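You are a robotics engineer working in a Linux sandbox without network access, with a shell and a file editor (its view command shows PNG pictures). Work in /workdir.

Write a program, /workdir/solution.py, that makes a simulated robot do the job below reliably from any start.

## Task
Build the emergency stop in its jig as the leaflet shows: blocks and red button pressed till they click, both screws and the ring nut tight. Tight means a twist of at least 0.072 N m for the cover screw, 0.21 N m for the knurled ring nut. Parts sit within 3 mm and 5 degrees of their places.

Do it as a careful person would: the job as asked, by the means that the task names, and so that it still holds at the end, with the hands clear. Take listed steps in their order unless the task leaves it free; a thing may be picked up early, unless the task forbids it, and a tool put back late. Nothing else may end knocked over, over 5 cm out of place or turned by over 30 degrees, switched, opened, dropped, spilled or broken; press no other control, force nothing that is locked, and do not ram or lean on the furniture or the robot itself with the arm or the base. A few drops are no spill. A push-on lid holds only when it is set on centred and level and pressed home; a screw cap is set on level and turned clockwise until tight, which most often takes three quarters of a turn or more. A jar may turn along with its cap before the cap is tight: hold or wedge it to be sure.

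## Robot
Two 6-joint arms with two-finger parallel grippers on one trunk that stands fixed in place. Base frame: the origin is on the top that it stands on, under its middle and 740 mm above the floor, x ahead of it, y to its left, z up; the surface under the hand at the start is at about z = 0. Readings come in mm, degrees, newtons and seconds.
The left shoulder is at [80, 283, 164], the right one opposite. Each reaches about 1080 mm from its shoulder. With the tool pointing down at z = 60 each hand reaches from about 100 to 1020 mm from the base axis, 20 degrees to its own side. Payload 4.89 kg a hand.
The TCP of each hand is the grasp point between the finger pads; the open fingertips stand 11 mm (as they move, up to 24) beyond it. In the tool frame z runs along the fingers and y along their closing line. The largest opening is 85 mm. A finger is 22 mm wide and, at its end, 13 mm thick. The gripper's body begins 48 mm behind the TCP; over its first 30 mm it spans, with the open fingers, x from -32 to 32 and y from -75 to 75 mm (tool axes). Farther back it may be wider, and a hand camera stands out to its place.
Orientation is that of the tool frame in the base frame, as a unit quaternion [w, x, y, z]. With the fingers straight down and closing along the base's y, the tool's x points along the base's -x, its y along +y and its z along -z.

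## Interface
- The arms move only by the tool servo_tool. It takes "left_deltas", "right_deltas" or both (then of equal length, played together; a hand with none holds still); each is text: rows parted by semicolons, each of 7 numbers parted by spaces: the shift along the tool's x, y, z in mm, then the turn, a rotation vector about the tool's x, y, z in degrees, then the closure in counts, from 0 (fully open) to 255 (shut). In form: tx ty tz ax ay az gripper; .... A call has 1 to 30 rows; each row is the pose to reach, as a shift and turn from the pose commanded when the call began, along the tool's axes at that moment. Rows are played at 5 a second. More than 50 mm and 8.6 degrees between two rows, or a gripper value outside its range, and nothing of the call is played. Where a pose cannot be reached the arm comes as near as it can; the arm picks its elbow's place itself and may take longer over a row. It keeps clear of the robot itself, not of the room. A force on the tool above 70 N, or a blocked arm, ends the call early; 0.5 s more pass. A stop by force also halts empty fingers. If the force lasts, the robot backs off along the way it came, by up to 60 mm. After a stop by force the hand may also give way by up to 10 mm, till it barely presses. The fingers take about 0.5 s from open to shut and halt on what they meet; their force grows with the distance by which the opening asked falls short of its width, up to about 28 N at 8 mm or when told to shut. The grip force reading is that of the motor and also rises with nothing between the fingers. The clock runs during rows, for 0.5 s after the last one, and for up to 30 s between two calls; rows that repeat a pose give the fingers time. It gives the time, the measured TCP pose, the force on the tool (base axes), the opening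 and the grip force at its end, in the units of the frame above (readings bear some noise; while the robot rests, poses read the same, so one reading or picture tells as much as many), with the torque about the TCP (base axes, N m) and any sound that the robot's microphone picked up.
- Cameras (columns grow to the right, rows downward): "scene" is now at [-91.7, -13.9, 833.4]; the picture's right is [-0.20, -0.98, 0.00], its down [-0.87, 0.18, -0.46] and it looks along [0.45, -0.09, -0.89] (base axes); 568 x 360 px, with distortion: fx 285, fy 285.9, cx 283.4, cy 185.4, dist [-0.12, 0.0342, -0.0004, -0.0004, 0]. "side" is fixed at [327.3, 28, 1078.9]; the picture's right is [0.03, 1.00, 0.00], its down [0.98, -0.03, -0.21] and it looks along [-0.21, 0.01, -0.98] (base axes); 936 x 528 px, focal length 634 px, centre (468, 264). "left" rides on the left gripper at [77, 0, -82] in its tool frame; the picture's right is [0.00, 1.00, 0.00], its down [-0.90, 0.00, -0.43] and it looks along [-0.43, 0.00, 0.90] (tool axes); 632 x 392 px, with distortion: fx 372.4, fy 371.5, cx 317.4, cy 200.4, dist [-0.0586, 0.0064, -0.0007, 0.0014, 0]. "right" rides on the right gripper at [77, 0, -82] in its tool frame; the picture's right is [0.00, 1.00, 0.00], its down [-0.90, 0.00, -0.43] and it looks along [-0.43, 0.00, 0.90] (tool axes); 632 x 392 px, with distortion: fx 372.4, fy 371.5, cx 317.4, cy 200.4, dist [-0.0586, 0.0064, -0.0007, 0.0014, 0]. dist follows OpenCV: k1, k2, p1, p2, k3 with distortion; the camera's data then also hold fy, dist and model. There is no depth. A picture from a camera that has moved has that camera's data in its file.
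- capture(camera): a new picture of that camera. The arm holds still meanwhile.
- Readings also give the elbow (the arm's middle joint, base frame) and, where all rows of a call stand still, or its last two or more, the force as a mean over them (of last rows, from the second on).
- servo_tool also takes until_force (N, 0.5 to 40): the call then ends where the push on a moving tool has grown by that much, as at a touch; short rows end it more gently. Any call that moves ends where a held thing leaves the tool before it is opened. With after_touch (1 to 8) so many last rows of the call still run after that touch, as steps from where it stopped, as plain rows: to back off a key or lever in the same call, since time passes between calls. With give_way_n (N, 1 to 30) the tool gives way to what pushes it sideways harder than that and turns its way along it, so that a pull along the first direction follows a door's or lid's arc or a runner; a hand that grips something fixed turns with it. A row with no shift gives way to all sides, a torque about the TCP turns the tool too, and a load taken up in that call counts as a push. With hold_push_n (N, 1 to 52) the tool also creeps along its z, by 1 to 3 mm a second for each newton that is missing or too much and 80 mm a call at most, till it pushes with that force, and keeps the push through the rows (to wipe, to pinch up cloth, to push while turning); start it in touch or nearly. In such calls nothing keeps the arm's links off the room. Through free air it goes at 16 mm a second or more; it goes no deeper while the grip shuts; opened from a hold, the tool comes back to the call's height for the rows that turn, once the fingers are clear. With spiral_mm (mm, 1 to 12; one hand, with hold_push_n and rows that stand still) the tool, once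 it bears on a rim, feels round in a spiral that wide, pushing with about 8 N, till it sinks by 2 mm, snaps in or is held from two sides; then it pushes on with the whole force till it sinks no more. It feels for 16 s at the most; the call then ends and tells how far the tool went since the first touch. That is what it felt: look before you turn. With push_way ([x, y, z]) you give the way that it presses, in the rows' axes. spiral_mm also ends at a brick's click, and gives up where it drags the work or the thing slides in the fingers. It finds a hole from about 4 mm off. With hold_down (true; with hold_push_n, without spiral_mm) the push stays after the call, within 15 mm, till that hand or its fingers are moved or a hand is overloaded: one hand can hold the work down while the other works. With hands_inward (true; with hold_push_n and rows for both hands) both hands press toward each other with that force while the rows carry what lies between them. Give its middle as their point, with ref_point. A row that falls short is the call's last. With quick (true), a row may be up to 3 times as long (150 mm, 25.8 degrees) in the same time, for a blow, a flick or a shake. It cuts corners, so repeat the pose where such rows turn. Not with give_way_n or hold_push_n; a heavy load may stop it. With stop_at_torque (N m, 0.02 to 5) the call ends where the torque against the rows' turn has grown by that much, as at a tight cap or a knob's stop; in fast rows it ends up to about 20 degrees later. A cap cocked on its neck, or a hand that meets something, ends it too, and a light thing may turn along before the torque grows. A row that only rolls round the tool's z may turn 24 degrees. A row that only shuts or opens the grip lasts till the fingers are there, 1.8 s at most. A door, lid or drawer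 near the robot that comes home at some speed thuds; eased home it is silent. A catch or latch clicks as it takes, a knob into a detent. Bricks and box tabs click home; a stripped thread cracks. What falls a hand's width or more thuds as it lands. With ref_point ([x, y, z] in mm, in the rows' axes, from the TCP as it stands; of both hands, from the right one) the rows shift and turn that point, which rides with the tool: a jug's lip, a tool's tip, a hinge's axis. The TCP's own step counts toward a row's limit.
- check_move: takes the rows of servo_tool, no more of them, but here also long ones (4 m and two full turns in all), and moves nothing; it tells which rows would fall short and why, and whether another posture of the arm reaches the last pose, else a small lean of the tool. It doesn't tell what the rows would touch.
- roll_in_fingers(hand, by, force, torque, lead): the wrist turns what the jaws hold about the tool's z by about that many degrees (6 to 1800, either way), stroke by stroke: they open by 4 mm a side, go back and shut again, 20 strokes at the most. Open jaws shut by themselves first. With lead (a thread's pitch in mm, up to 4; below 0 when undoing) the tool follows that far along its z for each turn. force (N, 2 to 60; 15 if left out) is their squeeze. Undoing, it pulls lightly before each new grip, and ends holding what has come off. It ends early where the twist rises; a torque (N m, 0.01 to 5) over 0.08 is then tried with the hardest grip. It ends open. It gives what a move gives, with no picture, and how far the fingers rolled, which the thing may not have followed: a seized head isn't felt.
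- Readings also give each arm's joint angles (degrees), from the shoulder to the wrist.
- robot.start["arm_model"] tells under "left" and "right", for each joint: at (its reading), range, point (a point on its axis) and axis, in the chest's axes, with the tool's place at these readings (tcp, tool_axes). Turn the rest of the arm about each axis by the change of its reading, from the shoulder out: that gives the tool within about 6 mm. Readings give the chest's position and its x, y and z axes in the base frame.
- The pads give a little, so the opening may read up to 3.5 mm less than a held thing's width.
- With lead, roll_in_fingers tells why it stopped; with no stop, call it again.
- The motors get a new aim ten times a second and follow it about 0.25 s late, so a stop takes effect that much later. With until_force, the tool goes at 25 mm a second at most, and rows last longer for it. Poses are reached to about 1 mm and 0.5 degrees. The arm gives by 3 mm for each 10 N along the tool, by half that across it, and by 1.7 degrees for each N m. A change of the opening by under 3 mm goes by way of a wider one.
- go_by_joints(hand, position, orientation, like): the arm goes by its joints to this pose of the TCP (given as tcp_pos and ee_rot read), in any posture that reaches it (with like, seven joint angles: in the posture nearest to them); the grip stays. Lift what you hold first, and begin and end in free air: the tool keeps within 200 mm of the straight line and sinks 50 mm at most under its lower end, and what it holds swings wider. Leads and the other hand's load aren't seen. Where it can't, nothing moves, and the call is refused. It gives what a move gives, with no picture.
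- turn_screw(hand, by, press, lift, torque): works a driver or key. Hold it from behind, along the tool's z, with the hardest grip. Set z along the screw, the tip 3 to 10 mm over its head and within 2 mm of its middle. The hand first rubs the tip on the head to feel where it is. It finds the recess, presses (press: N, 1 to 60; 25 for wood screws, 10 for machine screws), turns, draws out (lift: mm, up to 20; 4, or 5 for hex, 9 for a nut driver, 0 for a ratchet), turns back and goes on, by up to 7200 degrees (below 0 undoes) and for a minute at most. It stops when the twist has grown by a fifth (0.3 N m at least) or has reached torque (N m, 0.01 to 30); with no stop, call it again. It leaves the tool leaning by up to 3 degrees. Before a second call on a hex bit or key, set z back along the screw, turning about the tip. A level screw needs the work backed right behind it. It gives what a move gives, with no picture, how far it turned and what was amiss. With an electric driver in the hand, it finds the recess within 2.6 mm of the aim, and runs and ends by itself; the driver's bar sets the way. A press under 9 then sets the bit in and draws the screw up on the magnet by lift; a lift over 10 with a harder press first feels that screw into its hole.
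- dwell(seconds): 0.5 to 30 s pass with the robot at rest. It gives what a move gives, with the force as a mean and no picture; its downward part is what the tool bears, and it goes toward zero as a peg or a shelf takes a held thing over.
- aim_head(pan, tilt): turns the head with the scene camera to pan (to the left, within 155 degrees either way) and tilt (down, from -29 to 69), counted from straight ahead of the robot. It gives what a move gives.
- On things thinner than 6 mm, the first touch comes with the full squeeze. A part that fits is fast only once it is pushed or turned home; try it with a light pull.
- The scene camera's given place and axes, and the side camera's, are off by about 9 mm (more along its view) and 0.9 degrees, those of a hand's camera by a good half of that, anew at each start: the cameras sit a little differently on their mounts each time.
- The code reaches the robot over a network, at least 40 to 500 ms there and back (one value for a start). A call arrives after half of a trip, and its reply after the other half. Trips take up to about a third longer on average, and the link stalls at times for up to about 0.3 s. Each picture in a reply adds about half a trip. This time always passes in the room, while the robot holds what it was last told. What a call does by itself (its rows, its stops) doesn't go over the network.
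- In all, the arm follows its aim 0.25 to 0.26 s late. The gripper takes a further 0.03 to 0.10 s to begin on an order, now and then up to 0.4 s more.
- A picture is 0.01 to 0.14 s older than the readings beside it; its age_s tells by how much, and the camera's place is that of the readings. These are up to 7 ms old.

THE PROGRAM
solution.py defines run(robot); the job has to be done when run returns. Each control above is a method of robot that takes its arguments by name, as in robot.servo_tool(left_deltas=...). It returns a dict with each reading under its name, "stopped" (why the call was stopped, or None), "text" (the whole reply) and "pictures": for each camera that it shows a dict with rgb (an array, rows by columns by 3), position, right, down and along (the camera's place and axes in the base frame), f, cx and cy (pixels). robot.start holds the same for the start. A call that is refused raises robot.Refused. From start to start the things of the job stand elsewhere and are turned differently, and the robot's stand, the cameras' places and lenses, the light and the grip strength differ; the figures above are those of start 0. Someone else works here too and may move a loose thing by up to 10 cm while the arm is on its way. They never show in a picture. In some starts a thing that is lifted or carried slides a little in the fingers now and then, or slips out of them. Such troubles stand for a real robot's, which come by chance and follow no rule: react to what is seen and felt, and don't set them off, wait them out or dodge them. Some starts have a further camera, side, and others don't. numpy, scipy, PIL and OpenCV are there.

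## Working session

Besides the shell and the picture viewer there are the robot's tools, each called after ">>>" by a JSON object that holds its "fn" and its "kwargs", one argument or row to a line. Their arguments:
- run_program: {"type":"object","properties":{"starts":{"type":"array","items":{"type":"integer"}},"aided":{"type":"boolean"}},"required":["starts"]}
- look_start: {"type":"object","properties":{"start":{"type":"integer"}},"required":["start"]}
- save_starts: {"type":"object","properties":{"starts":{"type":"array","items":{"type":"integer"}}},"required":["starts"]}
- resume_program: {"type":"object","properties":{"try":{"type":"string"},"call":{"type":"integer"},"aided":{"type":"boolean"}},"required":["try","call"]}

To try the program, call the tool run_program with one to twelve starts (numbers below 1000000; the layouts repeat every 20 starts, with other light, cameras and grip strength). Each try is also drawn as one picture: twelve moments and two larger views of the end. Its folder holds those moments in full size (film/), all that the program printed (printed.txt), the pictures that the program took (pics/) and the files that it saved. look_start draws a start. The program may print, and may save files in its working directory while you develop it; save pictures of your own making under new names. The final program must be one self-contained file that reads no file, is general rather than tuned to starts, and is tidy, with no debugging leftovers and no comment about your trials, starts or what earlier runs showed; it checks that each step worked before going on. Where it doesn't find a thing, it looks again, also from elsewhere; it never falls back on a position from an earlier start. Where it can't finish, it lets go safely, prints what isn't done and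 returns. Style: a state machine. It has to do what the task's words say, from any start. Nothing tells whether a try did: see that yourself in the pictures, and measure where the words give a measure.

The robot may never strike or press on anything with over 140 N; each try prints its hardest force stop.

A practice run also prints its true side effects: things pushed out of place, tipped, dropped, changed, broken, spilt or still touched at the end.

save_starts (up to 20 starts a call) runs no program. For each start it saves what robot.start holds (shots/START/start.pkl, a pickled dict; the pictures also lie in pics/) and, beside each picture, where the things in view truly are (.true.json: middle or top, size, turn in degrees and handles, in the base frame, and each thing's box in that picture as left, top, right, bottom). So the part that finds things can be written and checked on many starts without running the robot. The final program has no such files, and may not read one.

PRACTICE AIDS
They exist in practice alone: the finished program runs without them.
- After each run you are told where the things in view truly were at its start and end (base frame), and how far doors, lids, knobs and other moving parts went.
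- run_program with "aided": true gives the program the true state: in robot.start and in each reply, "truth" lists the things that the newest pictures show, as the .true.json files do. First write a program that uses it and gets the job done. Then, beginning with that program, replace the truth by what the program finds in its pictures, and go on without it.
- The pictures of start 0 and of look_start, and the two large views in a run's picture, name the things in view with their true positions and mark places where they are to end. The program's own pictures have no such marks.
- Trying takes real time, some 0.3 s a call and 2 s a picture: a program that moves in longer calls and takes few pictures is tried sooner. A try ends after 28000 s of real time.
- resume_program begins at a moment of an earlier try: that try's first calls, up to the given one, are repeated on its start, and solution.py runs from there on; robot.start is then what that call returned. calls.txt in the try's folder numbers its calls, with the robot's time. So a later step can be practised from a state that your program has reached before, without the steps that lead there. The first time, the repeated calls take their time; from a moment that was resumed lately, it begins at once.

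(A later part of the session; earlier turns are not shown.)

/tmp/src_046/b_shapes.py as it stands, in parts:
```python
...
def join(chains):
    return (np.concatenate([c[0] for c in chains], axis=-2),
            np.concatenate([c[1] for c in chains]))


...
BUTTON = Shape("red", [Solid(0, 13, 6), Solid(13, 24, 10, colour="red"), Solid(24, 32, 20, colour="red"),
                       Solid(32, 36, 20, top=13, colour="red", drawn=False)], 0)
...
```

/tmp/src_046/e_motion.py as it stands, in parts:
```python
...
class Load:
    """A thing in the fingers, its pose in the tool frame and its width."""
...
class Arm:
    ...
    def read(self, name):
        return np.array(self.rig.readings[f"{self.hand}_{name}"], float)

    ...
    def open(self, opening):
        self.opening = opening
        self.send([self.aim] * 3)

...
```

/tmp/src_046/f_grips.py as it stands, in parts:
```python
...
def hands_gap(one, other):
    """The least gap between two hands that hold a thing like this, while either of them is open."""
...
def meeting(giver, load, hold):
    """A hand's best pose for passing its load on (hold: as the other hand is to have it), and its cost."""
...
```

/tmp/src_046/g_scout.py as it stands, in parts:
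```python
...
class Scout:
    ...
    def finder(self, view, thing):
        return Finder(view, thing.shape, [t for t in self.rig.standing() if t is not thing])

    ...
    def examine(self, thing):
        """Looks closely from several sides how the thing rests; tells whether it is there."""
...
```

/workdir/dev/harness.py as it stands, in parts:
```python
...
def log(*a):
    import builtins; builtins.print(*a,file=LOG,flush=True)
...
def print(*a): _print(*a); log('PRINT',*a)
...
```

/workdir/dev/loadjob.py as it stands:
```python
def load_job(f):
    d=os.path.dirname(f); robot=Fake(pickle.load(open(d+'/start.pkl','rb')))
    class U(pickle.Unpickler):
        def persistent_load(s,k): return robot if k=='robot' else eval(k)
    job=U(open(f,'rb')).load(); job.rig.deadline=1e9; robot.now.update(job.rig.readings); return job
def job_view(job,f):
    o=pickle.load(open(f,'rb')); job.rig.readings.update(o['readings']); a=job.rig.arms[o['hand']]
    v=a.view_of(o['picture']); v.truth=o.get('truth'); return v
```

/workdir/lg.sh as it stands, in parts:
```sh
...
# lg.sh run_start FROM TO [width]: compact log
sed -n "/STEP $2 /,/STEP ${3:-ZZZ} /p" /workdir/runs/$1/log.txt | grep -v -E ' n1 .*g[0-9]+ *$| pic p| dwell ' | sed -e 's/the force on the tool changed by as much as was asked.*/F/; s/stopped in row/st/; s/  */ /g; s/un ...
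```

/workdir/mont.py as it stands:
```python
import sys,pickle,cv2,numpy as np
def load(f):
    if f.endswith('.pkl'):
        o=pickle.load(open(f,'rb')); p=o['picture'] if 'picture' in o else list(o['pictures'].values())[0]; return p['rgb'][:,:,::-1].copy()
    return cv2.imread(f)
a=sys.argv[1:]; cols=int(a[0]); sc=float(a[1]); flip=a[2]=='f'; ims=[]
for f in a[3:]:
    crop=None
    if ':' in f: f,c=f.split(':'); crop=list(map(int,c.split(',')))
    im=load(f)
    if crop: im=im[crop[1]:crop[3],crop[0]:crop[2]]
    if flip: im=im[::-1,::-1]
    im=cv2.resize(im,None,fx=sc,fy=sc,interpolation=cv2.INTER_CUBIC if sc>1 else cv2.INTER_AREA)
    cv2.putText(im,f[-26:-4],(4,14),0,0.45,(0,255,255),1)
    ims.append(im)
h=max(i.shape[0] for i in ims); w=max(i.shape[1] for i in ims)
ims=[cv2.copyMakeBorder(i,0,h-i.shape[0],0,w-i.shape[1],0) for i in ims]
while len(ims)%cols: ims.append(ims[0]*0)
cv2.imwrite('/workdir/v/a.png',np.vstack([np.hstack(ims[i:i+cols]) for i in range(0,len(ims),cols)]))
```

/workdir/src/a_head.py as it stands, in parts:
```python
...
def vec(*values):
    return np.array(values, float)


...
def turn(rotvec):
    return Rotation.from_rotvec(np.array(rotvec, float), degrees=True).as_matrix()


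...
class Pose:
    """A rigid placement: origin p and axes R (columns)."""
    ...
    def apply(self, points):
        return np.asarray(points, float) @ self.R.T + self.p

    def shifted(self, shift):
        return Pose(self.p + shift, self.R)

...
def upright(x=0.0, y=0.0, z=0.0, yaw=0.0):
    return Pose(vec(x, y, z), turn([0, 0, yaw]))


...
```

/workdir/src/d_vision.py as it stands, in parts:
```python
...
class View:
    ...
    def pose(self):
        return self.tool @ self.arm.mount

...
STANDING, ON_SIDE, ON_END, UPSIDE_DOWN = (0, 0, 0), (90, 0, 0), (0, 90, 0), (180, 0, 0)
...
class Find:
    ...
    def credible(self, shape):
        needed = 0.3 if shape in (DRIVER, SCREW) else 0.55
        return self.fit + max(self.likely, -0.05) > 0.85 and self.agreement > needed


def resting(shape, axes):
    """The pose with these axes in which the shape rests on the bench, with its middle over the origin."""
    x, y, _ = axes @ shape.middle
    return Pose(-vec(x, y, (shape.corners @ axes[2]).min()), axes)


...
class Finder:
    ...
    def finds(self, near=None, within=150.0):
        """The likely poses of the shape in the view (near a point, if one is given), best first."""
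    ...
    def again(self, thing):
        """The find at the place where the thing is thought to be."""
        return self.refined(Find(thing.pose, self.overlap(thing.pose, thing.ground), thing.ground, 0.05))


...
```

```bash
cd /workdir; awk '/FORCED DROP legend/{f=1} f' runs/047_start11/log.txt | grep -v -E ' pic | n1 .*g[0-9]+ *$' | sed -e 's/the force on the tool changed by as much as was asked.*/F/; s/  */ /g' | cut -c1-190 | head -175
```

```text
FORCED DROP legend ring [218.1 -98.9 114.6]
PRINT Trouble with RING: forced legend ring
STEP RING call 93 t286 real 556
 #94 t288 servo r n3 [ 228. -104.5 117.5] y90 l0.5 F[ 0.5 0.6 -0.6] w84.7 g0 
 spot legend ring (array([210.4, 13.1, 2. ]), 0, 0)
 #96 t291 servo r n5 [219.7 -0.7 140.9] y90 l0.4 F[-0.4 0. 0.2] w84.7 g0 
 #98 t296 servo r n14 [221.6 22.3 138.8] y180 l0.1 F[ 0.1 0. -0.5] w84.7 g0 
 #100 t302 servo r n21 [200.6 6.1 138.8] y16 l0.0 F[-0.2 -0.6 -0.6] w84.7 g0 
 #101 t303 servo r n4 [198.8 4.9 138.6] y0 l0.1 F[ 0.6 0.3 -0.2] w84.7 g0 
 examine legend ring [210.3 13. 2. ] y-0.0 t0 TRUE [210. 13. 2.] y-90.0 t180 err [ 0.3 0. -0. ]
 grip legend ring right y-90 l0 w54 o72.0 c54 end [ 219.9 -100. 85.4] y-180 l0
 #103 t317 servo r n14 [210.6 12.7 95.3] y-90 l0.1 F[ 0. 0.1 -0.1] w71.9 g0 
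 confirm legend ring [210.3 12.8 2. ] y-0.0 t0 TRUE [210. 13. 2.] y-90.0 t180 err [ 0.3 -0.2 -0. ]
 #105 t325 servo r n19 [210.7 13.7 20.9] y-90 l0.1 F[-0.1 -1.1 1.4] w71.9 g0 {'until_force': 4} 
 #108 t329 servo r n3 [210.6 12.6 20.1] y-90 l0.0 F[-0.3 0.2 2.5] w54.1 g31 
 #109 t331 servo r n5 [211.2 12. 62.8] y-90 l0.0 F[0.4 0.3 0.4] w54.1 g30 
 #110 t337 servo r n22 [216.2 -53.7 135.3] y69 l0.2 F[-0.8 -0.3 -0.7] w54.1 g31 
 #111 t342 servo r n18 [218.9 -99.2 115.3] y180 l0.1 F[ 0.8 -0.3 0.4] w54.1 g31 
 held legend ring d[-0.2 0.1 1.7] rot[-0.1 0.1 0. ] a0.91 at[ 0.6 0.1 20.5] tilt 0.1 TRUE [220. -99. 97.] y180.0 t180 err [-0.5 -0.3 -0.2]
PRINT Trouble with RING: the legend ring is upside down
 #113 t346 servo r n9 [ 119.5 -119.4 71. ] y180 l0.1 F[ 0.4 -0.3 -0.1] w54.1 g30 
 held legend ring d[-0.1 -0. 0.1] rot[ 0.1 -0.4 0. ] a0.91 at[ 0.5 0.1 16.6] tilt 179.6 TRUE [ 120. -119. 53.] y180.0 t180 err [-0.1 -0.5 -0.6]
 #115 t349 servo r n10 [ 120.3 -120.5 34. ] y180 l0.4 F[ 0. 0.9 -1.5] w54.1 g31 {'until_force': 3.0} 
 #116 t352 servo r n15 [ 120.3 -120.3 20.6] y180 l0.4 F[ 1. -1.1 1.1] w54.1 g31 {'until_force': 3.0} stopped in row 11 (right hand): F
 #117 t354 servo r n3 [ 120.2 -119. 20.6] y180 l0.4 F[0.1 1. 0.4] w63.0 g0 
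 #118 t356 servo r n3 [ 120. -119.4 70.4] y180 l0.6 F[-0.2 0.5 -0.8] w63.0 g0 
STEP RING call 118 t356 real 658
 spot legend ring (array([ 120.9, -120.3, 2.1]), -90, 180)
 #119 t358 servo r n4 [ 135.3 -109. 139.2] y-180 l0.4 F[-0.6 -0.6 0. ] w85.3 g0 
 #121 t362 servo r n14 [ 128. -133.5 138.7] y90 l0.3 F[0.2 0.2 0.2] w85.3 g0 
 #123 t368 servo r n21 [ 112.7 -111.4 137.9] y-74 l0.2 F[ 0.2 -0.7 0.1] w85.3 g0 
 #124 t370 servo r n4 [ 112.2 -110. 138.6] y-90 l0.1 F[ 0.7 -0.4 -0.6] w85.3 g0 
 examine legend ring [ 120.8 -119.6 2. ] y-90.1 t180 TRUE [ 121. -120. 2.] y180.0 t180 err [-0.2 0.4 0. ]
 grip legend ring None
 grip legend ring None
 grip legend ring None
 grip legend ring right y45 l0 w54 o72.0 c41 end [ 119.9 -120. 25.4] y135 l0
 #126 t397 servo r n19 [ 119.7 -119.8 96.3] y45 l0.2 F[-0.3 -0.3 -0.1] w72.3 g0 
 confirm legend ring [ 121.4 -119.3 2. ] y-90.1 t180 TRUE [ 121. -120. 2.] y180.0 t180 err [0.4 0.7 0. ]
 #128 t405 servo r n19 [ 120.5 -119.5 20.6] y45 l0.2 F[-0.8 -0.9 0.4] w72.3 g0 {'until_force': 4} 
 #133 t411 servo r n3 [ 121.4 -119. 20.6] y45 l0.1 F[-0.6 -0.8 6.8] w52.4 g30 
 #134 t413 servo r n5 [ 121.6 -118.8 61.8] y45 l0.2 F[-0.8 -0.7 0.4] w52.4 g31 
 #135 t418 servo r n16 [ 120.1 -120.4 70.5] y135 l0.2 F[-0.1 0.2 -0.3] w52.4 g31 
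 held legend ring d[0.3 0. 1.4] rot[0.2 0.5 0. ] a0.87 at[ 1. 0. 16.5] tilt 179.7 TRUE [ 121. -121. 52.] y-90.0 t180 err [-0.1 -0.1 -0. ]
 #137 t421 servo r n9 [ 119.6 -120.1 35. ] y135 l0.4 F[-0.3 0.2 0.5] w52.4 g31 {'until_force': 3.0} 
 #138 t424 servo r n15 [ 120. -121.6 20.7] y135 l0.3 F[-1.2 0.4 0.1] w52.4 g31 {'until_force': 3.0} stopped in row 12 (right hand): F
 #139 t426 servo r n3 [ 120.5 -120.6 20.9] y135 l0.3 F[-0.2 0. -0.6] w61.3 g0 
 #140 t428 servo r n3 [ 118.8 -121.4 70.3] y135 l0.3 F[-0.7 -0.1 0.3] w61.3 g0 
 spot legend ring (array([ 120.6, -122.3, 2.2]), 0, 180)
 #141 t430 servo r n4 [ 135.4 -127.8 138.8] y120 l0.3 F[-0.7 1.1 0.2] w85.3 g0 
 #143 t435 servo r n14 [ 127.3 -108.4 139.5] y-150 l0.3 F[ 0.3 -0.5 0.3] w85.3 g0 
 #145 t441 servo r n21 [ 115.4 -132.7 138.1] y46 l0.1 F[ 0.5 -0.7 0.1] w85.3 g0 
 #146 t442 servo r n4 [ 114. -135.2 138.7] y30 l0.2 F[ 0.5 0.5 -0.4] w85.3 g0 
 examine legend ring [ 121. -121.8 2. ] y-0.0 t180 
 grip legend ring None
 grip legend ring None
 grip legend ring None
 grip legend ring right y0 l0 w54 o72.0 c40 end [ 120. -120. 25.4] y-180 l0
 #148 t468 servo r n6 [ 119.7 -121.2 94.2] y0 l0.1 F[ 0.1 0.2 -0.4] w72.3 g0 
 confirm legend ring [ 120.9 -122. 2. ] y-0.0 t180 
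 #150 t478 servo r n19 [ 121.1 -122.5 19.5] y0 l0.1 F[-0.6 0.2 -0.2] w72.3 g0 {'until_force': 4} 
 #155 t483 servo r n3 [ 120.2 -121.7 19.1] y0 l0.3 F[ 0.4 0.7 -0.1] w59.1 g0 stops so far: 1, the hardest at 70 N | stopped in row 1 (right hand): the force on the tool passed its limit at 7
 #156 t485 servo r n3 [ 120.2 -121.6 19.1] y0 l0.2 F[ 0.6 -0.4 0.2] w71.7 g0 stops so far: 1, the hardest at 70 N
 #157 t486 servo r n4 [ 118.2 -123.1 96. ] y0 l0.2 F[0.3 0.2 0.2] w71.7 g0 stops so far: 1, the hardest at 70 N
 grip legend ring right y180 l0 w54 o72.0 c40 end [ 120. -120. 25.4] y0 l0
 #158 t504 servo r n21 [ 121.9 -121.8 94.8] y164 l0.4 F[ 0.1 0.1 -0.6] w71.7 g0 stops so far: 1, the hardest at 70 N
 #159 t505 servo r n4 [ 121.5 -122.9 94.9] y180 l0.4 F[ 0.5 -0.5 0.1] w71.7 g0 stops so far: 1, the hardest at 70 N
 confirm legend ring [ 121.1 -121.1 2. ] y-0.0 t180 TRUE [ 121. -121. 2.] y-90.0 t180 err [ 0.1 -0.1 0. ]
 #161 t515 servo r n19 [ 121.8 -120.8 20.2] y-180 l0.2 F[ 1.2 0.7 -0.2] w71.7 g0 {'until_force': 4} stops so far: 1, the hardest at 70 N
 #162 t516 servo r n1 [ 120.5 -120.4 19.3] y-180 l0.2 F[-0.5 -1.1 -0.1] w71.7 g0 stops so far: 1, the hardest at 70 N
 #163 t518 servo r n3 [ 120.7 -120. 20.4] y-180 l0.1 F[-0.4 -1.1 6.4] w53.9 g31 stops so far: 1, the hardest at 70 N
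 #164 t520 servo r n5 [ 121.9 -119.7 63.8] y-180 l0.1 F[0. 0.4 0.2] w53.9 g31 stops so far: 1, the hardest at 70 N
 #165 t526 servo r n23 [ 120.4 -119.4 73.1] y16 l0.2 F[-0.2 -0.7 0.7] w53.9 g31 stops so far: 1, the hardest at 70 N
 #166 t528 servo r n4 [ 121.2 -119.8 71.1] y0 l0.1 F[ 0.1 -0.2 0.2] w53.9 g30 stops so far: 1, the hardest at 70 N
 held legend ring d[-0.1 0.1 0.8] rot[-0.1 0.7 0. ] a0.77 at[ 0.5 0.1 16.1] tilt 179.4 TRUE [ 121. -120. 53.] y90.0 t180 err [-0.3 0.3 -0. ]
 #168 t531 servo r n10 [ 119.2 -119.6 34.5] y0 l0.5 F[-0.1 -0.2 0.6] w53.9 g31 {'until_force': 3.0} stops so far: 1, the hardest at 70 N
 #169 t534 servo r n15 [ 119.2 -120.7 20.5] y0 l0.5 F[-0.2 1. 0.2] w53.9 g31 {'until_force': 3.0} stops so far: 1, the hardest at 70 N | stopped in row 12 (right hand): F
 #170 t536 servo r n3 [ 119.2 -120.7 20.5] y0 l0.5 F[-0.3 -1.2 0. ] w62.7 g0 stops so far: 1, the hardest at 70 N
 #171 t538 servo r n3 [ 118. -120.5 70.6] y0 l0.5 F[ 0. -0.5 0.1] w62.7 g0 stops so far: 1, the hardest at 70 N
 spot legend ring (array([ 118.9, -120.6, 2.4]), -180, 180)
 #172 t540 servo r n4 [ 106.3 -127.4 137.7] y0 l0.2 F[-0.3 -0.4 0. ] w85.4 g0 stops so far: 1, the hardest at 70 N
 #174 t544 servo r n14 [ 128.2 -132.2 140.3] y90 l0.2 F[0. 0.2 0.2] w85.4 g0 stops so far: 1, the hardest at 70 N
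 #176 t550 servo r n21 [ 112.3 -111.3 139.5] y-75 l0.3 F[-0.4 -0.2 0.2] w85.4 g0 stops so far: 1, the hardest at 70 N
 #177 t552 servo r n4 [ 111.8 -108.6 139.9] y-90 l0.1 F[ 0.2 -0.2 -0.9] w85.4 g0 stops so far: 1, the hardest at 70 N
 examine legend ring [ 118.8 -120.9 2. ] y-179.9 t180 TRUE [ 119. -121. 2.] y90.0 t180 err [-0.2 0.1 0. ]
 grip legend ring None
 grip legend ring None
 grip legend ring None
 grip legend ring right y135 l0 w54 o72.0 c41 end [ 120. -120. 25.4] y-45 l0
 #179 t581 servo r n21 [ 116.4 -117.8 107.9] y73 l0.2 F[0.1 0.2 0.2] w72.2 g0 stops so far: 1, the hardest at 70 N
 #180 t584 servo r n10 [ 118.6 -119.8 96.1] y135 l0.3 F[-1.3 0.4 0.1] w72.2 g0 stops so far: 1, the hardest at 70 N
 confirm legend ring [ 118.7 -120.7 2. ] y-179.9 t180 TRUE [ 119. -121. 2.] y90.0 t180 err [-0.3 0.3 0. ]
 #182 t591 servo r n19 [ 118.4 -121.5 20.9] y135 l0.1 F[ 0. -0.6 1.2] w72.2 g0 {'until_force': 4} stops so far: 1, the hardest at 70 N
 #183 t592 servo r n1 [ 118.8 -120.4 21. ] y135 l0.1 F[ 0.6 -0.5 -0.8] w72.2 g0 stops so far: 1, the hardest at 70 N
 #184 t593 servo r n1 [ 118.9 -120.2 18.9] y135 l0.1 F[-0.4 0.4 0.6] w72.2 g0 stops so far: 1, the hardest at 70 N
 #185 t595 servo r n3 [ 118.6 -120.6 20.8] y135 l0.0 F[-0.1 -0.3 0. ] w52.1 g31 stops so far: 2, the hardest at 70 N | stopped in row 3 (right hand): the force on the tool passed its limit a
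 #186 t597 servo r n5 [ 118.6 -120.6 67.1] y135 l0.0 F[-0.4 0.5 0.4] w52.1 g31 stops so far: 2, the hardest at 70 N
 #187 t603 servo r n23 [ 119.5 -119.9 73.1] y-29 l0.2 F[0. 0.7 0. ] w52.1 g30 stops so far: 2, the hardest at 70 N
 #188 t605 servo r n4 [ 120.6 -119.9 70.3] y-45 l0.3 F[-0.1 0.2 0.2] w52.1 g30 stops so far: 2, the hardest at 70 N
 held legend ring d[-0.4 0. 2.2] rot[ 0.2 -0. 0. ] a0.89 at[-0.2 0. 17.1] tilt 179.9 TRUE [ 120. -120. 51.] y-90.0 t180 err [0.7 0.1 0.2]
 #190 t608 servo r n9 [ 120. -119.6 33.8] y-45 l0.3 F[-0.3 0.1 -1.4] w52.1 g30 {'until_force': 3.0} stops so far: 2, the hardest at 70 N
 #191 t611 servo r n15 [ 120.3 -120.3 20.7] y-45 l0.3 F[-0.9 -0.7 0.2] w52.1 g30 {'until_force': 3.0} stops so far: 2, the hardest at 70 N | stopped in row 12 (right hand): F
 #192 t613 servo r n3 [ 120.3 -120.3 20.6] y-45 l0.3 F[-0.6 0.2 0.6] w61.3 g0 stops so far: 2, the hardest at 70 N
 #193 t615 servo r n3 [ 120.1 -118.8 70.7] y-45 l0.3 F[ 0. 0.2 -0.6] w61.3 g0 stops so far: 2, the hardest at 70 N
 spot legend ring (array([ 120.4, -120.3, 1.6]), 0, 180)
 #194 t617 servo r n4 [ 105.9 -114.5 138.4] y-60 l0.3 F[0.6 0.2 0.6] w85.2 g0 stops so far: 2, the hardest at 70 N
 #196 t621 servo r n14 [ 114. -133.2 138.7] y30 l0.2 F[ 0.1 0.3 -0.5] w85.2 g0 stops so far: 2, the hardest at 70 N
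 #198 t627 servo r n21 [ 125.4 -109.5 138.8] y-166 l0.3 F[-0.8 -0.2 -0.3] w85.2 g0 stops so far: 2, the hardest at 70 N
 #199 t629 servo r n4 [ 126.8 -106.4 138.2] y-150 l0.2 F[ 0.1 -0.8 -0.4] w85.2 g0 stops so far: 2, the hardest at 70 N
 examine legend ring [ 119.9 -120. 2. ] y-0.0 t180 TRUE [ 120. -120. 2.] y-90.0 t180 err [-0.1 -0. 0. ]
 grip legend ring None
 grip legend ring None
 grip legend ring None
 grip legend ring right y0 l0 w54 o72.0 c40 end [ 120. -120. 25.4] y0 l0
 #201 t653 servo r n21 [ 121.1 -117.7 106. ] y47 l0.2 F[ 0.3 0.1 -0.2] w72.3 g0 stops so far: 2, the hardest at 70 N
 #202 t656 servo r n8 [ 119.1 -120.4 95.7] y0 l0.1 F[-0.4 0.6 0.5] w72.3 g0 stops so far: 2, the hardest at 70 N
 confirm legend ring [ 120. -119.9 2. ] y-0.0 t180 TRUE [ 120. -120. 2.] y-90.0 t180 err [0. 0.1 0. ]
 #204 t664 servo r n19 [ 120.2 -120. 21.3] y0 l0.1 F[ 0.9 -0.8 -0.7] w72.3 g0 {'until_force': 4} stops so far: 2, the hardest at 70 N
 #205 t665 servo r n1 [ 120.6 -118.9 21.3] y0 l0.1 F[-0.3 0.1 -0.1] w72.3 g0 stops so far: 2, the hardest at 70 N
 #206 t666 servo r n1 [ 120.4 -120.1 21.2] y0 l0.1 F[ 0.5 -0.9 -0.1] w72.3 g0 stops so far: 2, the hardest at 70 N
 #207 t668 servo r n1 [ 119.4 -119.9 20. ] y0 l0.1 F[-0.6 0.8 0.2] w72.3 g0 stops so far: 2, the hardest at 70 N
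 #208 t668 servo r n1 [ 119.4 -119.8 18. ] y0 l0.1 F[0. 0.2 0.2] w72.3 g0 stops so far: 2, the hardest at 70 N
 #209 t670 servo r n3 [ 119.1 -119.8 20.5] y0 l0.2 F[ 0.1 -0.8 2.1] w53.8 g30 stops so far: 3, the hardest at 70 N | stopped in row 3 (right hand): the force on the tool passed its limit at 
 #210 t672 servo r n5 [ 119.7 -119.8 65.9] y0 l0.0 F[-0.4 -1. -0.4] w53.8 g30 stops so far: 3, the hardest at 70 N
 #211 t674 servo r n3 [ 119.6 -119.7 70.5] y0 l0.1 F[-0.5 -0.3 -1. ] w53.8 g30 stops so far: 3, the hardest at 70 N
 held legend ring d[-0.3 0. 2.3] rot[-0.5 0.1 0. ] a0.81 at[-0.9 -0. 16.3] tilt 179.6 TRUE [ 120. -120. 52.] y-90.0 t180 err [0.5 0.3 0.2]
 #213 t678 servo r n9 [ 120.3 -119.7 34.3] y0 l0.5 F[-0.3 0.1 -0.2] w53.8 g30 {'until_force': 3.0} stops so far: 3, the hardest at 70 N
 #214 t681 servo r n15 [ 118.7 -121. 20.5] y0 l0.5 F[1. 0.6 0. ] w53.8 g30 {'until_force': 3.0} stops so far: 3, the hardest at 70 N | stopped in row 13 (right hand): F
 #215 t683 servo r n3 [ 118.9 -120.4 20.8] y0 l0.5 F[-0.3 -0.3 0.2] w62.8 g0 stops so far: 3, the hardest at 70 N
 #216 t684 servo r n3 [ 118. -119.8 71.6] y0 l0.5 F[-0.4 0.6 -0.5] w62.8 g0 stops so far: 3, the hardest at 70 N
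 spot legend ring (array([ 119.8, -121.1, 2.2]), 0, 180)
 #217 t686 servo r n4 [ 108.1 -129.4 139.2] y0 l0.1 F[-0.1 -0.3 -0.4] w84.8 g0 stops so far: 3, the hardest at 70 N
 #219 t691 servo r n14 [ 113. -109.4 138.7] y-90 l0.5 F[-0.1 -0.7 -0.1] w84.8 g0 stops so far: 3, the hardest at 70 N
 #221 t697 servo r n21 [ 128.3 -129.9 137.3] y74 l0.3 F[-0.2 -1. -0.8] w84.8 g0 stops so far: 3, the hardest at 70 N
 #222 t698 servo r n4 [ 128.4 -132.6 137.9] y90 l0.4 F[ 0.3 -0.7 -0.2] w84.8 g0 stops so far: 3, the hardest at 70 N
 examine legend ring [ 119.8 -120.4 2. ] y0.0 t180 
 grip legend ring None
 grip legend ring None
 grip legend ring None
 grip legend ring right y45 l0 w54 o72.0 c41 end [ 120.1 -119.9 25.4] y45 l0
 #224 t720 servo r n8 [ 119.7 -119.3 93.7] y45 l0.1 F[ 0. 0. -1.1] w72.5 g0 stops so far: 3, the hardest at 70 N
 confirm legend ring [ 119.9 -120.1 2. ] y0.0 t180 
 #226 t728 servo r n19 [ 120. -119.6 20.5] y45 l0.1 F[0.3 0.8 0.4] w72.5 g0 {'until_force': 4} stops so far: 3, the hardest at 70 N
 #227 t729 servo r n1 [ 119.8 -119.6 19.8] y45 l0.1 F[0.4 0.2 0.1] w72.5 g0 stops so far: 3, the hardest at 70 N
 #228 t731 servo r n3 [ 120. -119.8 20.7] y45 l0.1 F[-1.1 -0.6 6.8] w52.0 g31 stops so far: 3, the hardest at 70 N
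 #229 t733 servo r n5 [ 119.8 -119.9 64.3] y45 l0.2 F[ 0.2 0.4 -0.2] w52.0 g31 stops so far: 3, the hardest at 70 N
 #230 t735 servo r n3 [ 119.9 -119.6 71. ] y45 l0.3 F[0. 0.5 0.2] w52.0 g31 stops so far: 3, the hardest at 70 N
 held legend ring d[0.2 0.1 0.8] rot[-0.1 0.8 0. ] a0.84 at[ 0.5 0.1 16.6] tilt 179.4 TRUE [ 119. -120. 52.] y-90.0 t180 err [0.4 0.2 0.4]
 #232 t738 servo r n10 [ 121. -120.7 33.8] y45 l0.5 F[ 0.9 -0.8 0. ] w52.0 g31 {'until_force': 3.0} stops so far: 3, the hardest at 70 N
 #233 t742 servo r n15 [ 120.8 -119.9 20.8] y45 l0.4 F[ 1.3 -0.1 -0.2] w52.0 g30 {'until_force': 3.0} stops so far: 3, the hardest at 70 N | stopped in row 11 (right hand): F
 #234 t743 servo r n3 [ 120.8 -119.9 20.8] y45 l0.5 F[ 0. 0.2 -0.4] w61.2 g0 stops so far: 3, the hardest at 70 N
 #235 t745 servo r n2 [ 120.8 -119.7 68.8] y45 l0.6 F[ 0. -0.9 0. ] w61.2 g0 stops so far: 3, the hardest at 70 N
PRINT Trouble with RING: no hand can bring the legend ring to its place
STEP RING call 235 t745 real 1113
 spot legend ring (array([ 120.5, -120.1, 2.2]), 0, 180)
 #236 t747 servo r n4 [ 114. -132.5 139.8] y30 l0.2 F[-0.2 0.4 -0.8] w85.3 g0 stops so far: 3, the hardest at 70 N
 #238 t752 servo r n14 [ 132.7 -127.1 139.5] y120 l0.3 F[ 0.5 0. -0.2] w85.3 g0 stops so far: 3, the hardest at 70 N
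 #240 t758 servo r n21 [ 109.4 -115.9 138.9] y-45 l0.2 F[ 0.2 0.4 -0.8] w85.3 g0 stops so far: 3, the hardest at 70 N
 #241 t759 servo r n4 [ 108.3 -114.9 137.6] y-60 l0.2 F[-0.3 -0.3 0.7] w85.3 g0 stops so far: 3, the hardest at 70 N
 examine legend ring [ 120.5 -120. 2. ] y-0.1 t180 
 grip legend ring None
 grip legend ring None
 grip legend ring None
 grip legend ring right y45 l0 w54 o72.0 c40 end [ 120. -120. 25.4] y135 l0
 #243 t782 servo r n16 [ 119.3 -119.7 94.5] y45 l0.3 F[ 0.7 -0.6 1. ] w72.4 g0 stops so far: 3, the hardest at 70 N
 confirm legend ring [ 120.6 -119.8 2. ] y-0.1 t180 
 #245 t790 servo r n19 [ 120.7 -119.1 21.2] y45 l0.3 F[ 0.7 -0.9 0.5] w72.4 g0 {'until_force': 4} stops so far: 3, the hardest at 70 N
 #246 t791 servo r n1 [ 120.3 -120.5 19.4] y45 l0.4 F[0.1 0. 0.9] w72.4 g0 stops so far: 3, the hardest at 70 N
 #247 t792 servo r n1 [ 120.8 -119.1 20.8] y45 l0.4 F[0. 0.7 0.4] w72.4 g0 stops so far: 3, the hardest at 70 N
 #248 t793 servo r n1 [ 120.5 -120.1 20.8] y45 l0.4 F[-0.8 0.2 0.1] w72.4 g0 stops so far: 3, the hardest at 70 N
 #249 t794 servo r n1 [ 120.3 -120.4 18.6] y45 l0.5 F[ 0.3 -0.6 0.7] w72.4 g0 stops so far: 3, the hardest at 70 N
 #250 t796 servo r n3 [ 120.7 -119.1 20.8] y45 l0.0 F[-1.1 -1.3 5.3] w52.0 g31 stops so far: 4, the hardest at 70 N | stopped in row 1 (right hand): the force on the tool passed its limit at
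 #251 t798 servo r n5 [ 119.8 -118. 65.7] y45 l0.0 F[-0.9 -0.5 -0.7] w52.0 g31 stops so far: 4, the hardest at 70 N
 #252 t802 servo r n16 [ 120.3 -121.4 69.5] y135 l0.0 F[-0.1 -1. 0.2] w52.0 g30 stops so far: 4, the hardest at 70 N
 held legend ring d[0.4 0. 2.7] rot[-0.2 -0.5 -0. ] a0.95 at[-0.2 0. 17.3] tilt 179.5 TRUE [ 121. -122. 51.] y-1.0 t180 err [-0.8 0.7 -0.8]
```

View /workdir/runs/047_start11/film.png

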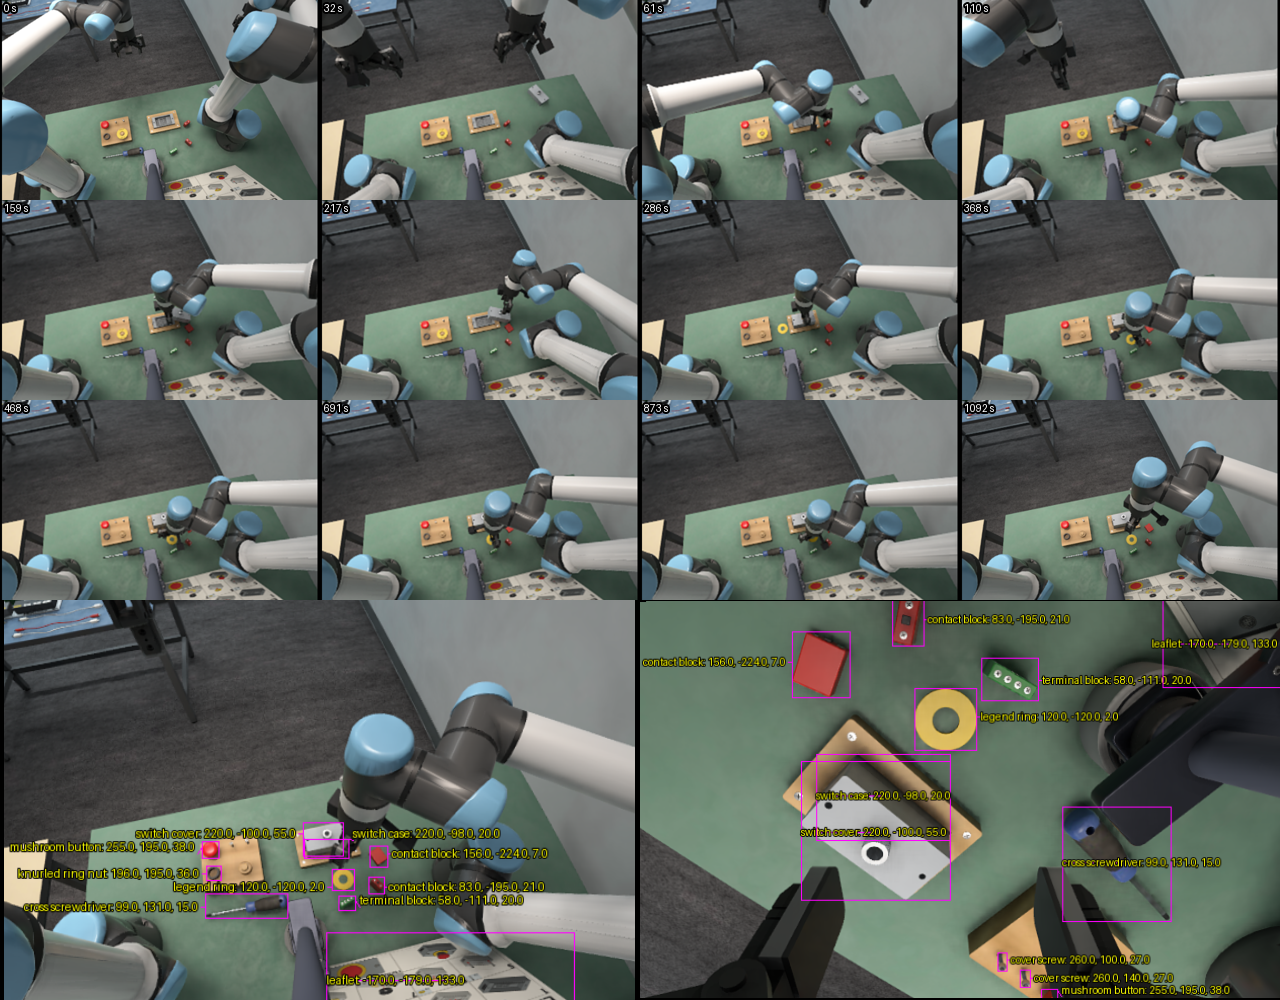

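```bash
cd /workdir; export OMP_NUM_THREADS=1 OPENBLAS_NUM_THREADS=1; python3 - <<'EOF'
import re,glob,collections
D=collections.defaultdict(list); C=collections.defaultdict(list)
for f in sorted(glob.glob('/workdir/runs/04[02347]*/log.txt')):
    step=None; first=True
    L=open(f).read().split('\n')
    for i,l in enumerate(L):
        m=re.match(r'STEP (\w+)',l)
        if m: step=m.group(1); first=True
        m=re.match(r' height (\S+) a(\S+)',l)
        if m and step in('BUTTON','COVER','RING','INSPECT'): D[step].append((float(m.group(2)),float(m.group(1)),f[14:-8]))
        if l.startswith(' TAP red button True'): C['b'].append((f[14:-8], any('click' in x or 'snap' in x for x in L[i-3:i]), l.split(' to ')[1].split(']')[0].split()[-1]))
for k,v in D.items():
    v.sort(); print(k,len(v),' '.join(f'{a:.2f}/{h:.0f}' for a,h,_ in v[:45]))
print([c for c in C['b'] if not c[1]], len(C['b']))
EOF
grep -h -A1 -B2 'TAP red button True' runs/044_start21[23]/log.txt | cut -c1-420; cat dev/loadjob.py
```

```text
COVER 57 0.60/1 0.65/0 0.67/0 0.69/1 0.70/0 0.71/1 0.71/1 0.72/0 0.72/0 0.72/1 0.72/1 0.73/-0 0.73/0 0.73/0 0.73/1 0.74/1 0.74/1 0.75/0 0.75/0 0.75/0 0.76/-0 0.76/0 0.76/0 0.76/0 0.76/1 0.76/1 0.76/1 0.76/1 0.77/0 0.77/0 0.78/0 0.78/0 0.78/0 0.78/1 0.78/1 0.79/0 0.79/0 0.79/0 0.79/0 0.79/0 0.79/1 0.79/1 0.79/1 0.80/0 0.80/1
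RING 62 0.12/-2 0.13/1 0.14/-3 0.14/-0 0.14/7 0.15/2 0.16/8 0.17/-3 0.21/-1 0.24/-0 0.24/3 0.26/5 0.27/-0 0.31/4 0.36/5 0.36/5 0.39/3 0.39/4 0.47/8 0.55/1 0.61/-3 0.64/-3 0.70/-0 0.77/-1 0.80/-1 0.81/-0 0.82/-0 0.82/-0 0.83/-1 0.85/-1 0.85/0 0.87/-1 0.87/-0 0.87/-0 0.87/-0 0.88/-1 0.88/-1 0.88/-1 0.88/-0 0.88/-0 0.88/-0 0.88/-0 0.88/-0 0.88/-0 0.89/-1
BUTTON 38 0.24/-2 0.36/-3 0.41/3 0.42/4 0.46/-1 0.67/-1 0.72/0 0.75/1 0.79/0 0.81/-1 0.83/-1 0.85/0 0.85/0 0.87/-1 0.87/-0 0.87/-0 0.87/-0 0.87/-0 0.87/0 0.88/-1 0.89/-1 0.89/-0 0.90/-0 0.90/0 0.91/-1 0.91/-0 0.91/-0 0.93/-1 0.93/-1 0.93/-0 0.93/-0 0.93/-0 0.93/-0 0.94/-1 0.94/-1 0.94/-0 0.96/-1 0.96/-0
INSPECT 44 0.58/0 0.63/0 0.64/0 0.69/1 0.70/1 0.71/0 0.72/0 0.73/0 0.73/0 0.73/0 0.73/1 0.74/1 0.75/-0 0.76/0 0.77/1 0.78/1 0.79/0 0.80/1 0.80/1 0.80/1 0.80/1 0.81/0 0.81/1 0.81/1 0.83/-1 0.83/-1 0.83/-0 0.83/-0 0.85/-0 0.89/-0 0.89/-0 0.89/-0 0.90/-0 0.91/-0 0.91/-0 0.92/-1 0.92/-1 0.92/-1 0.92/-0 0.92/-0 0.92/-0 0.93/0 0.94/-0 0.94/0
[('047_start2', False, '1.3')] 34
  #558 t1451 servo l n1 [130.2  48.8 126.7] y31 l0.5 F[ 0.   0.6 -1. ] w39.4 g29  
  #559 t1454 servo l n17 [129.9  49.3 111.1] y31 l0.4 F[-0.4  0.   0.5] w39.4 g29 {'until_force': 16} heard: snap | stopped in row 15 (left hand): the force on the tool changed by as much as was asked; the commanded pose now lies on the row's line, as far along as the tool got
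 TAP red button True from [ 0.2 -0.8 15.8] to [-0.2 -0.3  0.2] tool[ 0.3 -0.2 -0. ]
  #560 t1456 servo l n3 [129.9  49.3 111.1] y31 l0.5 F[ 0.2 -0.2 -0.2] w48.4 g0  
--
  #440 t1325 servo l n1 [129.9  49.3 125.6] y136 l2.0 F[ 0.7  0.1 -0.2] w39.9 g39  
  #441 t1328 servo l n17 [129.6  49.6 110.5] y136 l1.6 F[-0.3  0.9  0.6] w39.9 g40 {'until_force': 16} heard: snap | stopped in row 16 (left hand): the force on the tool changed by as much as was asked; the commanded pose now lies on the row's line, as far along as the tool got
 TAP red button True from [ 0.7 -0.6 15.7] to [ 0.4 -0.6  0.6] tool[ 0.7  0.1 -0. ]
  #442 t1330 servo l n3 [128.7  49.8 110.4] y136 l2.1 F[-0.1 -1.   0. ] w49.2 g0  
def load_job(f):
    d=os.path.dirname(f); robot=Fake(pickle.load(open(d+'/start.pkl','rb')))
    class U(pickle.Unpickler):
        def persistent_load(s,k): return robot if k=='robot' else eval(k)
    job=U(open(f,'rb')).load(); job.rig.deadline=1e9; robot.now.update(job.rig.readings); return job
def job_view(job,f):
    o=pickle.load(open(f,'rb')); job.rig.readings.update(o['readings']); a=job.rig.arms[o['hand']]
    v=a.view_of(o['picture']); v.truth=o.get('truth'); return v
```

```bash
cd /workdir; export OMP_NUM_THREADS=1 OPENBLAS_NUM_THREADS=1; R=runs/047_start2; python3 mont.py 3 0.7 n $R/p051.pkl $R/p054.pkl $R/p056.pkl $R/p057.pkl $R/p062.pkl runs/047_start3/p0{42,45,47,49}.pkl; awk '/FORCED DROP legend/{f=1} f' runs/047_start19/log.txt | grep -E 'grip|examine|PRINT|stops so' | cut -c1-150 | head -20; ls runs/047_start2/job* runs/047_start19/job*
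```

```text
PRINT Trouble with RING: forced legend ring
 examine legend ring [153.3 -75.9   2. ] y0.0 t0  TRUE [153. -76.   2.] y52.0 t180 err [0.3 0.1 0. ]
 grip legend ring right y60 l0 w54 o72.0 c54 end [129.9  49.9  85.4] y150 l0
PRINT Trouble with RING: the legend ring is upside down
 examine legend ring [239.4 240.2   2. ] y-0.2 t180  TRUE [239. 240.   2.] y52.0 t180 err [0.4 0.2 0. ]
 grip legend ring None
 grip legend ring None
 grip legend ring None
 grip legend ring right y-90 l0 w54 o72.0 c16 end [240.  240.   25.4] y0 l0
 examine legend ring [240.1 240.5   2. ] y89.8 t180  
 grip legend ring None
 grip legend ring None
 grip legend ring None
 grip legend ring right y0 l0 w54 o72.0 c16 end [239.9 239.9  25.4] y0 l0
 examine legend ring [239.6 240.2   2. ] y89.8 t180  
 grip legend ring None
 grip legend ring None
 grip legend ring None
 grip legend ring right y0 l0 w54 o72.0 c16 end [240.1 240.   25.4] y0 l0
 examine legend ring [240.3 239.7   2. ] y89.9 t180  
runs/047_start19/job_0000_SURVEY.pkl
runs/047_start19/job_0040_COVER.pkl
runs/047_start19/job_0051_COVER.pkl
runs/047_start19/job_0091_RING.pkl
runs/047_start19/job_0099_RING.pkl
runs/047_start19/job_0125_RING.pkl
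runs/047_start19/job_0229_RING.pkl
runs/047_start2/job_0000_SURVEY.pkl
runs/047_start2/job_0041_COVER.pkl
runs/047_start2/job_0048_COVER.pkl
runs/047_start2/job_0075_RING.pkl
runs/047_start2/job_0102_NUT.pkl
runs/047_start2/job_0109_NUT.pkl
runs/047_start2/job_0152_NUT.pkl
runs/047_start2/job_0208_BUTTON.pkl
runs/047_start2/job_0220_BUTTON.pkl
```

View /workdir/v/a.png

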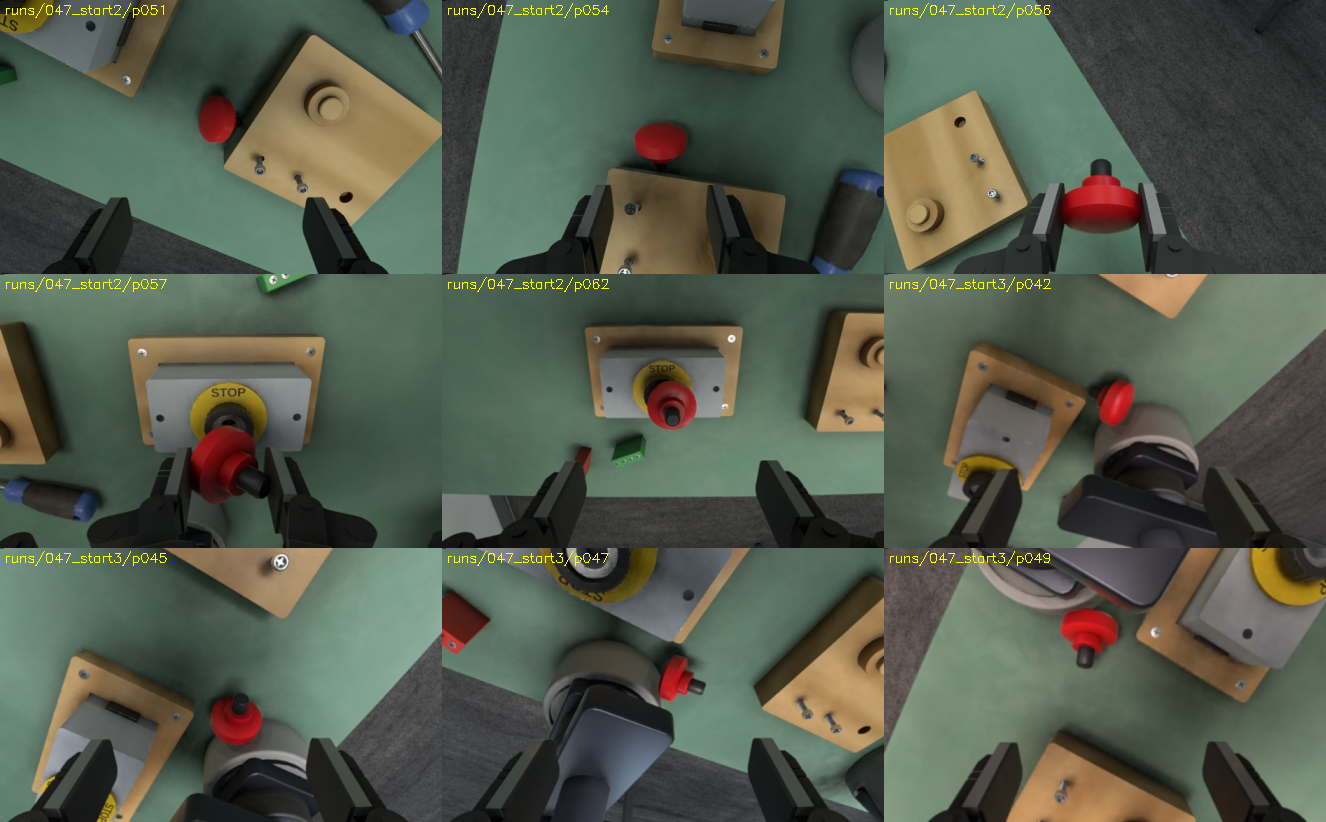

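```bash
cd /workdir; export OMP_NUM_THREADS=1 OPENBLAS_NUM_THREADS=1; cat > /tmp/t4.py <<'EOF'
exec(open('/workdir/dev/lib.py').read()); exec(open('/workdir/dev/loadjob.py').read())
R='/workdir/runs/047_start2/'
job=load_job(R+'job_0220_BUTTON.pkl'); b=job.parts['red button']
b.pose=resting(BUTTON,turn(UPSIDE_DOWN)).shifted(vec(204,106,0))
V=[job_view(job,R+f'p0{k}.pkl') for k in (51,52,53)]
job.scout.closeups=lambda *a:V
print(job.scout.examine(b),b.middle,b.pose.yaw,b.pose.tilt)
v=job_view(job,R+'p054.pkl'); F=job.scout.finder(v,b)
for f in F.finds(b.middle)+[F.again(b)]: print(f.pose.apply(BUTTON.middle),round(f.pose.yaw),round(f.pose.tilt),round(f.overlap,2),round(f.agreement,2),f.likely,round(f.score,2),f.credible(BUTTON))
# ring hold
for s in (11,19):
    job=load_job(glob.glob(f'/workdir/runs/047_start{s}/job_009[39]_RING.pkl')[0]); ring=job.parts['legend ring']
    for depth in (16.5,20):
      load=Load(ring,Pose(vec(0,0,depth),np.eye(3)),54)
      for reach in (38,42):
        for flip in (90,-90):
          for spin in (0,90,180,270):
            hold=Load(ring,Pose(vec(0,0,reach),turn((flip,0,0)))@upright(z=-2,yaw=spin),4)
            g=hands_gap(load,hold)
            if g>-3: print(s,depth,reach,flip,spin,round(g,1),[round(meeting(a,load,hold)[1]) if meeting(a,load,hold)[1]<1e9 else None for a in job.rig.arms.values()])
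EOF
python3 /tmp/t4.py
```

```text
True [199.78 108.14  14.32] -80.81299489767979 59.999999999999986
[202.36  92.52  14.32] 101 60 0.9 0.55 -0.0 1.13 True
[199.36 107.82  14.32] -80 60 0.91 0.48 -0.0 1.1 False
[201.15 100.64  18.  ] 61 180 0.85 0.18 -0.05 0.87 False
[200.65 100.54  18.  ] 1 180 0.85 0.18 -0.05 0.87 False
[199.4  108.17  14.32] -80 60 0.91 0.45 0.05 1.14 False
11 16.5 38 90 90 18.5 [10, 2]
11 16.5 38 90 270 12.6 [10, 2]
11 16.5 38 -90 90 12.6 [10, 2]
11 16.5 38 -90 270 18.5 [10, 2]
11 16.5 42 90 90 20.4 [10, 2]
11 16.5 42 90 270 13.0 [10, 2]
11 16.5 42 -90 90 13.0 [10, 2]
11 16.5 42 -90 270 20.4 [10, 2]
11 20 38 90 90 18.5 [10, 2]
11 20 38 90 270 16.1 [10, 2]
11 20 38 -90 90 16.1 [10, 2]
11 20 38 -90 270 18.5 [10, 2]
11 20 42 90 90 20.1 [10, 2]
11 20 42 90 270 16.5 [10, 2]
11 20 42 -90 90 16.5 [10, 2]
11 20 42 -90 270 20.1 [10, 2]
19 16.5 38 90 90 18.5 [16, 4]
19 16.5 38 90 270 12.6 [16, 4]
19 16.5 38 -90 90 12.6 [16, 4]
19 16.5 38 -90 270 18.5 [16, 4]
19 16.5 42 90 90 20.4 [16, 4]
19 16.5 42 90 270 13.0 [16, 4]
19 16.5 42 -90 90 13.0 [16, 4]
19 16.5 42 -90 270 20.4 [16, 4]
19 20 38 90 90 18.5 [16, 4]
19 20 38 90 270 16.1 [16, 4]
19 20 38 -90 90 16.1 [16, 4]
19 20 38 -90 270 18.5 [16, 4]
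19 20 42 90 90 20.1 [16, 4]
19 20 42 90 270 16.5 [16, 4]
19 20 42 -90 90 16.5 [16, 4]
19 20 42 -90 270 20.1 [16, 4]
```

```bash
cd /workdir; python3 - <<'EOF'
import re,glob,collections
D=collections.defaultdict(list)
for f in sorted(glob.glob('/workdir/runs/04[2-7]*/log.txt')):
    for l in open(f):
        m=re.match(r' held (.*?) d\[.* a(\d\.\d+) ',l)
        if m: D[m.group(1).replace('first ','').replace('second ','')].append((float(m.group(2)),f[15:-8].replace('_start','/')))
for k,v in D.items():
    v.sort(); print(k,len(v),'median',v[len(v)//2][0],' '.join(f'{a:.2f}({h})' for a,h in v[:22]))
EOF
```

```text
contact block 71 median 0.76 0.63(42/201) 0.67(42/204) 0.68(42/206) 0.68(44/216) 0.69(42/201) 0.69(44/219) 0.69(45/19) 0.70(42/204) 0.70(44/221) 0.71(44/214) 0.71(44/222) 0.72(44/213) 0.72(45/11) 0.73(42/200) 0.73(42/203) 0.73(44/213) 0.73(44/214) 0.73(44/219) 0.73(45/19) 0.73(45/5) 0.74(42/207) 0.74(42/209)
terminal block 59 median 0.69 0.36(45/19) 0.38(45/19) 0.40(45/14) 0.40(45/19) 0.43(45/19) 0.44(45/19) 0.44(45/19) 0.46(45/11) 0.50(44/223) 0.58(44/218) 0.59(44/218) 0.60(44/218) 0.60(44/218) 0.62(42/204) 0.62(44/218) 0.63(44/218) 0.64(44/218) 0.64(44/221) 0.65(42/206) 0.65(44/218) 0.66(44/215) 0.66(44/222)
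cover 61 median 0.67 0.44(47/3) 0.48(47/3) 0.52(44/215) 0.53(43/11) 0.55(47/9) 0.57(43/9) 0.59(42/210) 0.62(43/0) 0.62(44/216) 0.62(47/16) 0.63(44/222) 0.63(45/11) 0.63(45/8) 0.63(47/17) 0.64(43/14) 0.64(43/16) 0.64(45/2) 0.65(42/203) 0.65(42/205) 0.65(42/207) 0.65(43/3) 0.65(43/5)
screw 71 median 0.74 0.33(45/11) 0.37(44/212) 0.38(44/212) 0.39(45/11) 0.39(45/14) 0.44(44/212) 0.44(45/11) 0.49(45/16) 0.53(45/2) 0.55(44/215) 0.59(44/216) 0.60(44/216) 0.62(42/208) 0.62(44/213) 0.63(42/205) 0.63(44/220) 0.64(42/210) 0.64(44/219) 0.65(45/0) 0.65(45/8) 0.66(44/223) 0.69(42/209)
screwdriver 223 median 0.59 0.09(45/19) 0.17(44/223) 0.19(44/212) 0.22(42/207) 0.22(44/215) 0.22(44/220) 0.27(42/208) 0.30(45/5) 0.31(44/218) 0.32(42/205) 0.32(45/5) 0.33(45/11) 0.34(44/222) 0.35(44/219) 0.35(44/222) 0.36(44/213) 0.36(44/214) 0.36(45/14) 0.38(44/221) 0.38(45/16) 0.39(42/200) 0.39(44/214)
legend ring 98 median 0.85 0.51(43/12) 0.69(43/0) 0.74(47/11) 0.75(43/12) 0.75(43/5) 0.75(47/11) 0.76(43/12) 0.77(43/3) 0.77(43/5) 0.77(47/11) 0.77(47/19) 0.78(42/211) 0.78(43/11) 0.78(43/14) 0.78(43/17) 0.79(43/0) 0.79(43/17) 0.79(43/17) 0.79(43/17) 0.80(43/8) 0.80(44/215) 0.80(47/17)
ring nut 50 median 0.85 0.65(44/215) 0.69(43/3) 0.71(42/204) 0.71(47/14) 0.72(43/0) 0.73(43/9) 0.73(44/222) 0.73(47/2) 0.74(44/212) 0.75(43/0) 0.77(47/3) 0.77(47/9) 0.78(47/12) 0.79(42/207) 0.79(42/208) 0.79(47/17) 0.80(44/223) 0.82(43/0) 0.82(43/11) 0.82(43/2) 0.82(43/2) 0.82(44/213)
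red button 37 median 0.69 0.27(43/0) 0.36(47/2) 0.37(43/0) 0.39(47/2) 0.40(47/8) 0.61(47/16) 0.62(47/8) 0.64(43/9) 0.65(47/0) 0.66(44/216) 0.67(43/16) 0.67(44/220) 0.67(47/0) 0.68(43/0) 0.68(44/213) 0.68(44/214) 0.68(44/222) 0.69(42/207) 0.69(43/0) 0.69(43/16) 0.69(43/9) 0.69(44/212)
```

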